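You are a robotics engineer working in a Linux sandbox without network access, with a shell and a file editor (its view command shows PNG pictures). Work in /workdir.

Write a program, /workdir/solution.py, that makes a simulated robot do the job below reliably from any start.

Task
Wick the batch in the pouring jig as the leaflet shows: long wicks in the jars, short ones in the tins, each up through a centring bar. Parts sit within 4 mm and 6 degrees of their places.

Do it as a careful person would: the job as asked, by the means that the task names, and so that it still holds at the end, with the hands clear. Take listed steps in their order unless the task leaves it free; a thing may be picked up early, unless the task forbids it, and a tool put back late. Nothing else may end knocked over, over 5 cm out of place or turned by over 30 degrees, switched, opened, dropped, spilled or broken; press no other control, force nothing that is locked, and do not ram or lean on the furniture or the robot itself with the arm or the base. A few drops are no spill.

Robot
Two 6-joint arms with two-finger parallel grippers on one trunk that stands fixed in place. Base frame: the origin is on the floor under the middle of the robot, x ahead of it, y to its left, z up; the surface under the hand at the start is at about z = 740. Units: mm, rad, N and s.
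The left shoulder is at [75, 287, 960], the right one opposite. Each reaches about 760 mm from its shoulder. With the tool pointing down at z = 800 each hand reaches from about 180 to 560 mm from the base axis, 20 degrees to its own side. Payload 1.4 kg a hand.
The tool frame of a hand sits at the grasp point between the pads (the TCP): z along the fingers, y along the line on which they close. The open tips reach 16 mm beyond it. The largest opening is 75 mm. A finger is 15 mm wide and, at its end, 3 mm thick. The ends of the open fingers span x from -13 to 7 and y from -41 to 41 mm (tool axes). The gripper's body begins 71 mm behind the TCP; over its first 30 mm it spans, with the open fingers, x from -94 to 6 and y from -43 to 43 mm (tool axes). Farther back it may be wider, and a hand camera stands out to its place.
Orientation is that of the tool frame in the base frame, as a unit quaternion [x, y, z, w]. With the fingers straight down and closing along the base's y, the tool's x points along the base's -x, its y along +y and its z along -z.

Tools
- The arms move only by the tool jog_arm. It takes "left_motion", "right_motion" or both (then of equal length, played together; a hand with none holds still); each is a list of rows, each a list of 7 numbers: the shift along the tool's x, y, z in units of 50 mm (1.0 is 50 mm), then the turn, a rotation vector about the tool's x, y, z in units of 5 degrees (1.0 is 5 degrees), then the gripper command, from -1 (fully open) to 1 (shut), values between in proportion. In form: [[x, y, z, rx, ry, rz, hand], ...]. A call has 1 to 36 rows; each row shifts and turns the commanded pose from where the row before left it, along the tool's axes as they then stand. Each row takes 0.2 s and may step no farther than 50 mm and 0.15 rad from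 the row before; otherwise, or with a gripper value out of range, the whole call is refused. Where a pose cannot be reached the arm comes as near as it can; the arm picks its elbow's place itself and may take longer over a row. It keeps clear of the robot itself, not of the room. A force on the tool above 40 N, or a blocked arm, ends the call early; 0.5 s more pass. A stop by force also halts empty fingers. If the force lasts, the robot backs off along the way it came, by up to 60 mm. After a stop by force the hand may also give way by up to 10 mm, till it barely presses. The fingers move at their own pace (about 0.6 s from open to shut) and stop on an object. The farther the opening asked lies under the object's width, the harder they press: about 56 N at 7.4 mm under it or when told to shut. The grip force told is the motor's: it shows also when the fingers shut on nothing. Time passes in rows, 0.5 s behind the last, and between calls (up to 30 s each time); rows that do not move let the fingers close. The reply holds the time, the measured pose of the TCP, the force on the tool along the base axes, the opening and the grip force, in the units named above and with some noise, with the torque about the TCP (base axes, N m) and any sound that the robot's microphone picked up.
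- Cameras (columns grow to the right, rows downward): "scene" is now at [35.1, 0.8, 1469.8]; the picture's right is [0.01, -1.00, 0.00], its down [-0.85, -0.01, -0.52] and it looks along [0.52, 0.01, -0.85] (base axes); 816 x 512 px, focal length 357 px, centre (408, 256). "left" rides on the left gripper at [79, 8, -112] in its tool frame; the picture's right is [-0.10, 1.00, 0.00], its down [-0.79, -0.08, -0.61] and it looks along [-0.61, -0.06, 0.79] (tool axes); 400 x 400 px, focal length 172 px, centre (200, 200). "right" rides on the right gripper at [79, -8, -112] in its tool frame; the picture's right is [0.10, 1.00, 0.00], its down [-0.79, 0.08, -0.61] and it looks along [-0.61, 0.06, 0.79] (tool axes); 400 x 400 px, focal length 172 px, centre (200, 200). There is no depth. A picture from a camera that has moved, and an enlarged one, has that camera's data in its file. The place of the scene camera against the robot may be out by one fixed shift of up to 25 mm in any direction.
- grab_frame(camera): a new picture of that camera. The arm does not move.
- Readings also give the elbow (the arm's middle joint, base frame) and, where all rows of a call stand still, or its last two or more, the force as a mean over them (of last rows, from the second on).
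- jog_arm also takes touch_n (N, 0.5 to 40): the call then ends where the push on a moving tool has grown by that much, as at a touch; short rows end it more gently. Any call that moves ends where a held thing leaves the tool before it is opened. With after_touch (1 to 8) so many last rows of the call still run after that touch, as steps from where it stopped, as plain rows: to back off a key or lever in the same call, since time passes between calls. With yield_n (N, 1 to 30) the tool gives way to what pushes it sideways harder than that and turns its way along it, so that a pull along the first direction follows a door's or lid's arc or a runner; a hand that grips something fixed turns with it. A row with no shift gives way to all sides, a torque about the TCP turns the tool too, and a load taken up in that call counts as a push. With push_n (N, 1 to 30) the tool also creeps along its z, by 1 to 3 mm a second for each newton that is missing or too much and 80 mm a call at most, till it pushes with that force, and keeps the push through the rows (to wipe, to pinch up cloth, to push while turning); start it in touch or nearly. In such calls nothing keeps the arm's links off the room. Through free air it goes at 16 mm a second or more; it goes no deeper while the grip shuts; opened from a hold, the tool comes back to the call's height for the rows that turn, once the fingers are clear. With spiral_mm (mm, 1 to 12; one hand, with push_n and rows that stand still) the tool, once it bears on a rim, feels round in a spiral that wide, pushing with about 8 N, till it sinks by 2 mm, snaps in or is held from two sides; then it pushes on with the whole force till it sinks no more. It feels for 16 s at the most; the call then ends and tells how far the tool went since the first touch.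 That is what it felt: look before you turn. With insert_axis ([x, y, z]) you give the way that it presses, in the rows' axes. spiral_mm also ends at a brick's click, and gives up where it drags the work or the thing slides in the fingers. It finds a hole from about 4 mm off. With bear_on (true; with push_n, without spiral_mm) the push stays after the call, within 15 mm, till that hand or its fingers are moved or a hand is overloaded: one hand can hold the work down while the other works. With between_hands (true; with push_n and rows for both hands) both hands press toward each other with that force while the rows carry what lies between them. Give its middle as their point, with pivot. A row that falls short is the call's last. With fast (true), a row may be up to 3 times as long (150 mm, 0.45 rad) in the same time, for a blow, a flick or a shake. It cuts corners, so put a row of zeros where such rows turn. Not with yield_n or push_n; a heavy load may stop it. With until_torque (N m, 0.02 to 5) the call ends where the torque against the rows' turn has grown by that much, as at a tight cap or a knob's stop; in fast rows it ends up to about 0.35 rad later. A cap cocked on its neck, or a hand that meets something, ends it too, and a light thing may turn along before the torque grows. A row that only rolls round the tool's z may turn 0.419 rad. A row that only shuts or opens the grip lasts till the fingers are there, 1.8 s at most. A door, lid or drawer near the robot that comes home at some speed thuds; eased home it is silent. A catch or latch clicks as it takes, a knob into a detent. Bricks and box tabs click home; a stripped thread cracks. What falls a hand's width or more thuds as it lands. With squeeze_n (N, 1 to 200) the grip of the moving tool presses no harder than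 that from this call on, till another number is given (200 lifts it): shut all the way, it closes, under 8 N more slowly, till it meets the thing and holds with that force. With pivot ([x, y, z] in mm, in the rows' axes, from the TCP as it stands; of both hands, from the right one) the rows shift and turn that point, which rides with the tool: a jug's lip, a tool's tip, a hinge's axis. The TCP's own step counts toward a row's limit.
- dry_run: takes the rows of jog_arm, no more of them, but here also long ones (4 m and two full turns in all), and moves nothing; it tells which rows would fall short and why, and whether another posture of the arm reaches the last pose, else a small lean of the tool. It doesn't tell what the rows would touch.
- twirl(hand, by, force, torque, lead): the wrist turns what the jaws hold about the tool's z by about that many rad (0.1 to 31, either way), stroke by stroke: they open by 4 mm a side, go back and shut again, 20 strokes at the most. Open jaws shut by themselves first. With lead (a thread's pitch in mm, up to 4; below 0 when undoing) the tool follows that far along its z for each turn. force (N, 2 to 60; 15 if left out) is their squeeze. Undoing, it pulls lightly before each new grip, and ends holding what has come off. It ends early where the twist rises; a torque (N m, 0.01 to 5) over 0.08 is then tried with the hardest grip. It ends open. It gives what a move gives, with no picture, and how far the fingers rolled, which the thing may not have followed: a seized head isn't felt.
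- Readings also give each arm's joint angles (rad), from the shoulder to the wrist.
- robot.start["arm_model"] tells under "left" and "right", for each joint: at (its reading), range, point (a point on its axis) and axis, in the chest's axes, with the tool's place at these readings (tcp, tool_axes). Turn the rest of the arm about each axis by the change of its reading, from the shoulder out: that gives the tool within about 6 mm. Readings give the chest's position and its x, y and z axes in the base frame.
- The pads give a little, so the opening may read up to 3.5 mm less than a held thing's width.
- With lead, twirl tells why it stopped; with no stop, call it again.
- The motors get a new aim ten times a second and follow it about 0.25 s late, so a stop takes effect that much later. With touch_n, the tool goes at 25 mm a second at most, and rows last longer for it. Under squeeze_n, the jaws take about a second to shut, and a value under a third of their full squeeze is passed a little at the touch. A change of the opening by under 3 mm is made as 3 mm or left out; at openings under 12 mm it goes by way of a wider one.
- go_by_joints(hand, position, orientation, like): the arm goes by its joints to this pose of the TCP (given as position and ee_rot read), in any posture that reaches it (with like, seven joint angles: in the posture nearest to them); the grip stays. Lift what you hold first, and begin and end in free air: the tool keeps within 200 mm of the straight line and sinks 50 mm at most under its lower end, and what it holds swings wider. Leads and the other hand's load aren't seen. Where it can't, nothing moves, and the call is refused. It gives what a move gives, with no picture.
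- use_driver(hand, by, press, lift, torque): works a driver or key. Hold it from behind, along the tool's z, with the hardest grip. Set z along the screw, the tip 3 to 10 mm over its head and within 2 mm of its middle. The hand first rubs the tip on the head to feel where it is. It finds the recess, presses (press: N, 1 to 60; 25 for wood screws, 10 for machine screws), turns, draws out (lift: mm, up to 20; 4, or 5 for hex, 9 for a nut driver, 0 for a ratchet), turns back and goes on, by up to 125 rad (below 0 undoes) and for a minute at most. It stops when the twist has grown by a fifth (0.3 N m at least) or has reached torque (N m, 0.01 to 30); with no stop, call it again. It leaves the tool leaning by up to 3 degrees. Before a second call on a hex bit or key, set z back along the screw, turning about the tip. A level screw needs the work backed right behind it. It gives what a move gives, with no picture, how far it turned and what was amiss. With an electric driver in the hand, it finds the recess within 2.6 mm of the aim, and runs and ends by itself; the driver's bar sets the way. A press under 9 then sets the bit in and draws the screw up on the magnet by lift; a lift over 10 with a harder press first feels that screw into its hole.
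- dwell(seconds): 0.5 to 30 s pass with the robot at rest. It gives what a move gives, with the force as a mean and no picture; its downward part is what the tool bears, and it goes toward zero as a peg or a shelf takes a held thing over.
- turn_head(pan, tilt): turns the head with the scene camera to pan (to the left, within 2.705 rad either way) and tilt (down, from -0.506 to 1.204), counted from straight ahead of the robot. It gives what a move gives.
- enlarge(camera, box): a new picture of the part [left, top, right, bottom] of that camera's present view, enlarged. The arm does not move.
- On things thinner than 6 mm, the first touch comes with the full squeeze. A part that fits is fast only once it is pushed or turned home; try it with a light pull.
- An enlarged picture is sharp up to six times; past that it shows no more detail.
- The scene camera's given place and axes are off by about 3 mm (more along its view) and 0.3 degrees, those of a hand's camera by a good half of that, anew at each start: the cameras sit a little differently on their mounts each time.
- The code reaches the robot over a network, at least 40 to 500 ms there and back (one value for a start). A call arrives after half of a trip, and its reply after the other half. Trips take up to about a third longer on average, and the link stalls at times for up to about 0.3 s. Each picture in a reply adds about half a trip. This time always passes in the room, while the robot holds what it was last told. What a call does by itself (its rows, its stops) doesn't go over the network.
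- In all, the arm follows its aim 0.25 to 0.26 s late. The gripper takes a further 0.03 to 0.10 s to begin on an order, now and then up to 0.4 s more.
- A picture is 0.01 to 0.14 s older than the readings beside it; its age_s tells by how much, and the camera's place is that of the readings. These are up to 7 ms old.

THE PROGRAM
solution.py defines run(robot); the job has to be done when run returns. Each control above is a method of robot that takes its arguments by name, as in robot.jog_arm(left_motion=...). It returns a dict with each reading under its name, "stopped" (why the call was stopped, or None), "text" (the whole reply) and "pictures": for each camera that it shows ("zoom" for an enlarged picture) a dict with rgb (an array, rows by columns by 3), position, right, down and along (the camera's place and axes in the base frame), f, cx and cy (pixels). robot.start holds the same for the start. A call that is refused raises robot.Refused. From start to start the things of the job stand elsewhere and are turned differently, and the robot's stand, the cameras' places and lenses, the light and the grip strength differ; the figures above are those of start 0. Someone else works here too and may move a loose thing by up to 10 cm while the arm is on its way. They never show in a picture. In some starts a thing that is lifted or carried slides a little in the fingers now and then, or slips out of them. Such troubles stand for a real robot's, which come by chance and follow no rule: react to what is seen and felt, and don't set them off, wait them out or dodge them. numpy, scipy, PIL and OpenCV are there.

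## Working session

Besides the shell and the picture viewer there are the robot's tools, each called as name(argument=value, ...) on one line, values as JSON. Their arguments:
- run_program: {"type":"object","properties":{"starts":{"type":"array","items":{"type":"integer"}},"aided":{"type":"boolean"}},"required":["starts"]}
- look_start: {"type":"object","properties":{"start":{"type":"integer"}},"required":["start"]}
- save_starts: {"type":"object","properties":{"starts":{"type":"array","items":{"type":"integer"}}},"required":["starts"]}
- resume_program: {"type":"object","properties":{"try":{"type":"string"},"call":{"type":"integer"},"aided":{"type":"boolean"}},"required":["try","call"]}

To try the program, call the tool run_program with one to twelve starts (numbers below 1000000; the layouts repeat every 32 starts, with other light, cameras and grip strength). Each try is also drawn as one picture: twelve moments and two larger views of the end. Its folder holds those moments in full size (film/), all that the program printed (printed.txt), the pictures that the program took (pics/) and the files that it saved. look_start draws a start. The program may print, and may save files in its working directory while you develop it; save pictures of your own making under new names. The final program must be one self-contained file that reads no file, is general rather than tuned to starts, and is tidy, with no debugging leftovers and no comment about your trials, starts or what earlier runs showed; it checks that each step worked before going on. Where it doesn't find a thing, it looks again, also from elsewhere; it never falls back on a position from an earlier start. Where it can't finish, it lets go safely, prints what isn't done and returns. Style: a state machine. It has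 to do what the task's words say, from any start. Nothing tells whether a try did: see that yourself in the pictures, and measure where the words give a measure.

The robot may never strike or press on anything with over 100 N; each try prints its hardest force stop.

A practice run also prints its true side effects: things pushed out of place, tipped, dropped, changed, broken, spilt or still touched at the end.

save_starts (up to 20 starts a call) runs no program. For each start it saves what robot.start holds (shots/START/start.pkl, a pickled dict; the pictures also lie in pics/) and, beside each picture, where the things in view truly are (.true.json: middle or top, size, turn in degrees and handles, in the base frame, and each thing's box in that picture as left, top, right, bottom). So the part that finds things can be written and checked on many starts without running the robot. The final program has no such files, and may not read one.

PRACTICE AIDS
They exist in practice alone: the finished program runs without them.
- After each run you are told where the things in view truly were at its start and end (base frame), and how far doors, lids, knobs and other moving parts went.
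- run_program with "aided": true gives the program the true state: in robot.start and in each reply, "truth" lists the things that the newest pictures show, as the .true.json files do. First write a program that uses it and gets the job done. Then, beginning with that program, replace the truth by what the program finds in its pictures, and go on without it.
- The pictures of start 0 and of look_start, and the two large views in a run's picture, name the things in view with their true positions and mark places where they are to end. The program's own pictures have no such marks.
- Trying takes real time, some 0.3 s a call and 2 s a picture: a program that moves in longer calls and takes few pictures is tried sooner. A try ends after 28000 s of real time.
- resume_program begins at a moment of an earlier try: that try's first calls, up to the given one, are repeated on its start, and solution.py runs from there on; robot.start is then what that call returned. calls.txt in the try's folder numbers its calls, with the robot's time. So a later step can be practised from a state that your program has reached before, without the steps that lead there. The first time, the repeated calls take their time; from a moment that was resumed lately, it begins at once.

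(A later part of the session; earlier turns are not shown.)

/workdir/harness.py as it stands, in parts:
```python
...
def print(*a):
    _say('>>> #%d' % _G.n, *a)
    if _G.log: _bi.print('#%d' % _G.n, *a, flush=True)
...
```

```bash
cd /workdir; grep -n "" runs/014_start0/log.txt | sed -n '1,400p' | grep -A14 "CHOOSE bar" | cut -c1-210 | head -90; python -c "import scipy,cv2,numpy;print(scipy.__version__,cv2.__version__,numpy.__version__)"
```

```text
153:#384 t=532 CHOOSE bar at [313.9  31. ] -> 1 left tilt 8 az 36/-0 open 40 gap 28/22
154:  #388 part True s=1.0 loc [-0.2  1.  -0.2  0.2 -0.   0.2] |  true-est [1.1 0.1 0. ] tilt 0/0.0 yaw -0.1
155:  #391 part True s=1.0 loc [ 0.   1.  -0.2  0.1 -0.2  0.4] |  true-est [2.  0.1 0. ] tilt 0/0.0 yaw -0.4
156:  #394 settle True n=2 from [-0.6  1.6  0.8] to [ 0.8 -0.8 -0.4 -0.1 -0.2 -0. ]
157:  #395 glide [-3.   2.2 -0.6  0.2  0.  -0.1] F [0.3 0.6 0.6]
158:  #397 part True s=1.0 loc [ 0.2  0.4  0.2  0.  -0.   0.1] |  true-est [2.1 0.5 0. ] tilt 0/0.0 yaw -0.4
159:  #400 settle True n=3 from [-2.3  2.4 -0.5] to [-1.1  0.3  0.4 -0.1 -0.2 -0.3]
160:  #404 load True s=1.0 loc [-0.1  0.  -0.2 -0.   0.1 -0. ] | hold [ 0.7  0.  19.7] axis [ -8.2  -0.2 -56.7] open 19.6 fits 1.00/1.00 true-est [1.2 0.7 0.3] tilt 0/0.3 yaw -0.1
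161:  #407 load True s=0.95 loc [-1.5  0.1 -1.   0.1 -0.3 -0.1] | hold [ 0.7 -0.  19.7] axis [ -8.3  -0.2 -56.7] open 19.6 fits 0.95/1.00 true-est [ 0.4 -0.1  1.1] tilt 0/0.3 yaw 0.2
162:  tip (True, array([ 0.8,  1.2, -0. ])) true-est [-0.1 -0.5 -0. ] tilt 0/0.0
163:  #410 load True s=1.0 loc [ 0.2 -0.6  0.1  0.  -0.1  0. ] | hold [ 0.7 -0.  19.7] axis [ -8.2  -0.2 -56.7] open 19.6 fits 1.00/1.00 true-est [-0.2  0.2  0.9] tilt 0/0.2 yaw 0.0
164:  #410 settle True n=0 from [ 0.1 -0.7  1.1] to [ 0.1 -0.7  1.1  0.2  0.1 -0. ]
165:  #411 glide [-0.9 -0.1  0.3  0.1  0.  -0.3] F [0.3 0.8 1.2]
166:  #412 glide [-1.1 -0.6 -1.4  0.1  0.2 -0. ] F [0.5 0.3 0.7]
167:  #414 load True s=1.0 loc [ 1.4  2.1  0.4 -0.  -0.1  0.2] | hold [ 0.8 -0.1 19.7] axis [ -8.1  -0.2 -56.7] open 19.6 fits 1.00/0.97 true-est [0.5 0.5 0.9] tilt 0/0.1 yaw -0.4
--
171:#424 t=590 CHOOSE bar at [ 373.8 -149. ] -> 3 right tilt 24 az -32/-0 open 40 gap 19/23
172:  #428 part True s=1.0 loc [ 0.5 -1.   2.4  0.2 -0.3 -0.1] |  true-est [ 0.7 -0.6  0. ] tilt 0/0.0 yaw -0.3
173:  #431 part True s=1.0 loc [ 0.7 -0.7  0.1  0.  -0.2 -0. ] |  true-est [ 1.6 -0.5  0. ] tilt 0/0.0 yaw -0.3
174:  #432 settle True n=0 from [-0.3 -0.8  0.2] to [-0.3 -0.8  0.2 -0.1  0.2  0. ]
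175:  #433 glide [-0.1 -0.3 -0.7 -0.   0.1 -0. ] F [-1.2 -0.2  1.4]
176:  #435 part True s=0.99 loc [ 0.7  0.2  0.1 -0.1 -0.  -0.1] |  true-est [ 1.4 -0.9  0. ] tilt 0/0.0 yaw -0.2
177:  #435 settle True n=0 from [ 0.5 -0.1 -1.3] to [ 0.5 -0.1 -1.3 -0.3  0.1  0. ]
178:  #439 load True s=0.98 loc [-0.   0.  -0.7 -0.1  0.1 -0. ] | hold [ 4.8 -0.2 18.3] axis [-23.4  -0.5 -52.3] open 19.5 fits 0.98/1.00 true-est [ 1.5 -0.3  0. ] tilt 0/0.3 yaw 0.4
179:  #442 load True s=0.82 loc [ 1.3 -1.3  0.3  0.  -0.  -0.1] | hold [ 4.8 -0.2 18.3] axis [-23.4  -0.4 -52.3] open 19.5 fits 0.82/0.93 true-est [ 1.2  0.7 -0.8] tilt 0/0.2 yaw 0.8
180:  tip (True, array([ 0.1,  0.1, -0. ])) true-est [-0.8  0.7 -0. ] tilt 0/0.0
181:  #445 load True s=0.93 loc [-1.2  1.7 -0.6 -0.  -0.   0.4] | hold [ 5.  -0.1 18.3] axis [-23.8  -0.4 -52.1] open 19.5 fits 0.93/1.00 true-est [1.6 0.3 0. ] tilt 0/0.4 yaw 0.3
182:  #453 settle True n=8 from [-2.4  3.4  1. ] to [ 0.6  0.5  0.9 -0.1  0.4  0.6]
183:  #454 glide [ 9.8  3.9 11.1  0.8 -2.1 -0.1] F [1.  0.8 6.5]
184:  #455 glide [13.5  6.9 16.2  1.7 -3.2 -0.3] F [-0.1  0.2  5.6]
185:  #457 load True s=0.0 loc [ 0.7  0.2  2.2  0.  -0.1  0. ] | hold [ 5.1  0.  18.4] axis [-23.4  -0.3 -52.3] open 19.9 fits 0.32/0.53 true-est [ 0.6 -0.2  1.1] tilt 12/4.1 yaw 0.1
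--
189:#472 t=659 CHOOSE bar at [591.7 217.2] -> 0 left tilt 24 az -10/-0 open 40 gap 9/40
190:  #473 glide [-1.4 -0.9 -2.5 -0.1  0.3  0. ] F [-2.3 -2.  -3.2]
191:  #478 part True s=1.0 loc [-0.6 -0.4 -0.1 -0.1  0.2 -0.2] |  true-est [ 1.4 -0.1 -0. ] tilt 0/0.0 yaw -0.0
192:  #481 part True s=1.0 loc [ 0.2 -0.3  1.3  0.2  0.   0.1] |  true-est [ 1.5 -1.7 -0. ] tilt 0/0.0 yaw -0.4
193:  #482 settle True n=0 from [-0.7  0.6 -1.3] to [-0.7  0.6 -1.3  0.3 -0.1  0. ]
194:  #483 glide [-1.8  0.5 -1.4  0.1  0.4  0. ] F [ 0.1 -0.6  1. ]
195:  #485 part True s=0.98 loc [ 0.   0.3  0.2 -0.1 -0.2 -0.1] |  true-est [ 1.4 -0.7 -0. ] tilt 0/0.0 yaw -0.3
196:  #487 settle True n=2 from [-1.5  1.4 -1.3] to [ 0.9  0.7 -0.1 -0.2 -0.3 -0. ]
197:  #491 load True s=1.0 loc [-0.3  0.2 -0.1  0.   0.1 -0.1] | hold [ 5.9  0.1 19.2] axis [-23.9  -0.1 -52.1] open 19.5 fits 1.00/1.00 true-est [ 1.2 -0.4 -0.6] tilt 0/0.2 yaw -0.3
198:  #494 load True s=0.98 loc [ 0.9 -0.   0.7  0.1 -0.2  0.1] | hold [ 6.   0.2 19.2] axis [-24.   -0.1 -52. ] open 19.5 fits 0.98/1.00 true-est [ 1.1  0.4 -0.1] tilt 0/0.3 yaw -0.6
199:  tip (True, array([ 0.6, -0.3, -0. ])) true-est [-1.2 -0.1 -0. ] tilt 0/0.0
200:  #497 load True s=1.0 loc [ 0.1 -1.5  0.8 -0.   0.  -0.2] | hold [ 5.9  0.3 19.3] axis [-23.9  -0.1 -52.1] open 19.5 fits 1.00/0.98 true-est [ 0.7 -0.2  0. ] tilt 0/0.4 yaw -0.2
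201:  #502 settle True n=5 from [ 0.1 -1.   6. ] to [ 0.6  0.2  0.5 -0.1  0.4  0. ]
202:  #503 glide [-1.8 -0.7 -3.4  0.1  0.3 -0.1] F [ 0.8 -0.2  1.2]
203:  #504 glide [-1.8 -0.1 -2.   0.1  0.3 -0.1] F [ 0.9 -1.1  1.2]
--
208:#513 t=716 CHOOSE bar at [402.5  23.6] -> 4 right tilt 32 az 84/-0 open 40 gap 6/38
209:  #517 part True s=1.0 loc [ 1.  -0.5 -0.1 -0.4 -0.2 -0.1] |  true-est [0.  1.4 0. ] tilt 0/0.0 yaw 0.1
210:  #520 part True s=1.0 loc [-1.   0.1  1.2  0.1 -0.3  0.2] |  true-est [0.4 0.5 0. ] tilt 0/0.0 yaw -0.0
211:  #522 settle True n=1 from [-3.  -5.1 -4.3] to [ 0.   1.   0.4  0.1 -0.1  0.3]
212:  #523 glide [-1.2  0.4 -0.7  0.1  0.1  0. ] F [-0.4  0.3  1.5]
213:  #525 part True s=1.0 loc [ 1.6 -0.5 -0.5  0.1  0.1 -0. ] |  true-est [0.4 0.  0. ] tilt 0/0.0 yaw -0.1
214:  #526 settle True n=1 from [ 0.3 -0.2 -1.7] to [ 1.2 -0.9 -0.8  0.   0.2 -0.3]
215:  #530 load True s=0.9 loc [-0.7 -0.2 -0.4  0.   0.  -0.1] | hold [ 5.2  0.1 18.8] axis [-30.2   0.1 -48.7] open 19.6 fits 0.90/1.00 true-est [0.2 0.3 0.1] tilt 0/0.4 yaw 0.3
216:  #533 load True s=0.83 loc [-0.2  1.6  0.9  0.1  0.   0.4] | hold [ 5.2 -0.2 18.8] axis [-30.2   0.1 -48.7] open 19.6 fits 0.83/0.88 true-est [-0.9  0.5  1.3] tilt 0/0.1 yaw -0.0
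217:  tip (True, array([ 1.2, -0.8,  0. ])) true-est [-0.7  0.7 -0. ] tilt 0/0.0
218:  #536 load True s=0.98 loc [ 0.2 -0.1  0.4 -0.   0.  -0.1] | hold [ 5.6 -0.4 17.4] axis [-31.5   0.3 -47.9] open 19.6 fits 0.81/0.98 true-est [0.  0.3 0.1] tilt 0/1.6 yaw 0.5
219:  #540 settle True n=4 from [ 0.  -1.6  4.9] to [-0.7 -0.1  0.1 -0.1 -0.   0.2]
220:  #541 glide [-0.8  0.6 -2.   0.  -0.   0. ] F [-0.3  0.3  0.6]
221:  #542 glide [-1.3 -0.1 -3.3  0.1  0.1 -0.1] F [1.3 0.  1. ]
222:  #544 load True s=0.92 loc [ 1.1 -1.5  1.2  0.  -0.2 -0.2] | hold [ 5.5 -0.5 17.4] axis [-31.1   0.3 -48.1] open 19.6 fits 0.92/0.84 true-est [-0.3  0.8 -0.3] tilt 2/0.6 yaw 0.2
--
226:#556 t=778 CHOOSE bar at [ 638.6 -247.2] -> 2 right tilt 32 az 10/90 ENDS open 75 gap 8/18
227:  #559 part True s=1.0 loc [-0.3 -0.   1.2  0.  -0.1 -0. ] |  true-est [-0.1  2.3 -0. ] tilt 0/0.0 yaw 0.4
228:  #562 part True s=1.0 loc [-0.2 -0.1  1.1  0.1 -0.2  0. ] |  true-est [-1.   1.9 -0. ] tilt 0/0.0 yaw 0.5
229:  #569 settle True n=6 from [-1.9 -1.4 -2.9] to [ 0.3 -0.1  0.9 -0.1 -0.4  0.5]
230:  #570 glide [-0.7  0.3 -0.6  0.1 -0.   0. ] F [-3.1 -0.5  1.3]
231:  #572 part True s=1.0 loc [-0.1  0.   0.3  0.1 -0.1 -0. ] |  true-est [-1.6  0.5 -0. ] tilt 0/0.0 yaw 0.5
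232:  #574 settle True n=2 from [-0.8 -1.3 -0.6] to [-0.2 -1.1 -0.3  0.1 -0.3 -0.2]
233:  #578 load True s=1.0 loc FAILED | hold [ 2.7  0.1 20.5] axis [-30.4   0.  -48.6] open 69.5 fits 1.00/1.00 true-est [-2.3 -0.7 -0.7] tilt 1/0.3 yaw 0.5
234:  #581 load True s=0.95 loc [-0.7 -0.4 -2.  -0.3 -0.3 -0. ] | hold [ 2.8  0.1 20.5] axis [-30.3  -0.  -48.6] open 69.5 fits 0.95/0.95 true-est [ 0.1 -2.   1.7] tilt 1/1.2 yaw 0.2
235:  tip (True, array([-1.3,  1.2,  0. ])) true-est [ 0.4 -1.5  0. ] tilt 0/0.0
236:  #584 load True s=0.88 loc [-1.   1.   0.4  0.5  0.1  0.4] | hold [ 2.8  0.1 20.5] axis [-30.3   0.  -48.6] open 69.5 fits 0.88/0.88 true-est [-0.2 -1.   1.3] tilt 0/0.5 yaw -0.5
237:  #587 settle True n=3 from [-1.4  1.6  1.7] to [-0.2 -0.1 -1.2  0.4  0.2  0.4]
238:  #588 glide [-0.9 -0.2 -1.  -0.1 -0.  -0. ] F [0.  1.  0.4]
239:  #589 glide [-0.6 -0.2 -1.7 -0.1  0.1  0.2] F [0.2 1.2 0.3]
240:  #591 load True s=0.96 loc [ 0.4  0.6  1.   0.  -0.   0.3] | hold [ 2.8  0.1 20.5] axis [-30.2   0.  -48.7] open 69.5 fits 0.96/0.93 true-est [-0.2 -1.5  0.7] tilt 1/0.1 yaw -0.5
1.16.1 4.12.0 2.3.5
```

```bash
cd /workdir; cat t16.py t17.py t18.py
```

```text
# tip measurements against truth
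from dev import *
ims=[]
for run in sys.argv[1:]:
    rec=record(run)
    for n,w,b in rec[2]:
        if w!='check': continue
        job,R,_=snapshot(rec,n,w)
        if job.part.kind in VESSELS: continue
        try: job.check()
        except AssertionError as e: print(n,e); continue
        p=job.stack[1]; v=job.arm.view
        j=job.jig.position; M=frame([385+50*round((j[0]-385)/50),20+50*round((j[1]-20)/50),740])@inverse(job.jig.pose)
        c=carry(M,(p.position+p.top)/2); L=[q for q in truth(rec,R.n)+truth(rec,R.n-1) if NAME.get(q['name'])==p.kind and np.linalg.norm(c-q['centre'])<25]
        f=unit((p.top-v.eye)*[1,1,0]); d=L[0]['centre']-c if L else c*np.nan
        print(run,n,job.part.kind,'note',job.tip_note,'th %.0f'%np.degrees(np.arccos(-unit(p.top-v.eye)[2])),'true-est along %.1f across %.1f'%(d@f,d@np.cross(UP,f)),'tilt',L and L[0]['tilt'])
        ims.append(label(crop(v,job.things,p,55,320),'%s %d'%(run,n)))
save('v/m.png',ims,5)
# tip measurements with the bar in hand
from dev import *
ims=[]
for run in sys.argv[1:]:
    rec=record(run)
    for n,w,b in rec[2]:
        if w!='carry': continue
        job,R,_=snapshot(rec,n,w)
        if not job.wick: continue
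        try: job.carry()
        except AssertionError as e: print(n,e); continue
        p=job.wick; v=job.arm.view
        j=job.jig.position; M=frame([385+50*round((j[0]-385)/50),20+50*round((j[1]-20)/50),740])@inverse(job.jig.pose)
        c=carry(M,(p.position+p.top)/2); L=[q for q in truth(rec,R.n)+truth(rec,R.n-1) if NAME.get(q['name'])==p.kind and np.linalg.norm(c-q['centre'])<25]
        f=unit((p.top-v.eye)*[1,1,0]); d=L[0]['centre']-c if L else c*np.nan
        print(run,n,'note',job.tip_note,'th %.0f'%np.degrees(np.arccos(-unit(p.top-v.eye)[2])),'true-est along %.1f across %.1f'%(d@f,d@np.cross(UP,f)),'tilt',L and L[0]['tilt'])
        ims.append(label(crop(v,job.things,p,45,400),'%s %d'%(run,n)))
save('v/m.png',ims,5)
from dev import *
rec=record(sys.argv[1]); ims=[]
for n in map(int,sys.argv[2:]):
    job,R,w=snapshot(rec,n,'watch_part'); ok=job.watch_part(); v=job.arm.view
    print(n,R.n,ok,[(t.kind,t.position[:2].round(),round(match(v,t,job.things)[0],2),match(v,t,job.things)[1],gone(v,t,job.things) if t.kind!=JIG else '') for t in job.things if match(v,t,job.things)[1]>7])
    im=overlay(v,job.things); ims.append(cv2.resize(im,(800,800),interpolation=cv2.INTER_AREA))
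save('v/m.png',ims,2)
```

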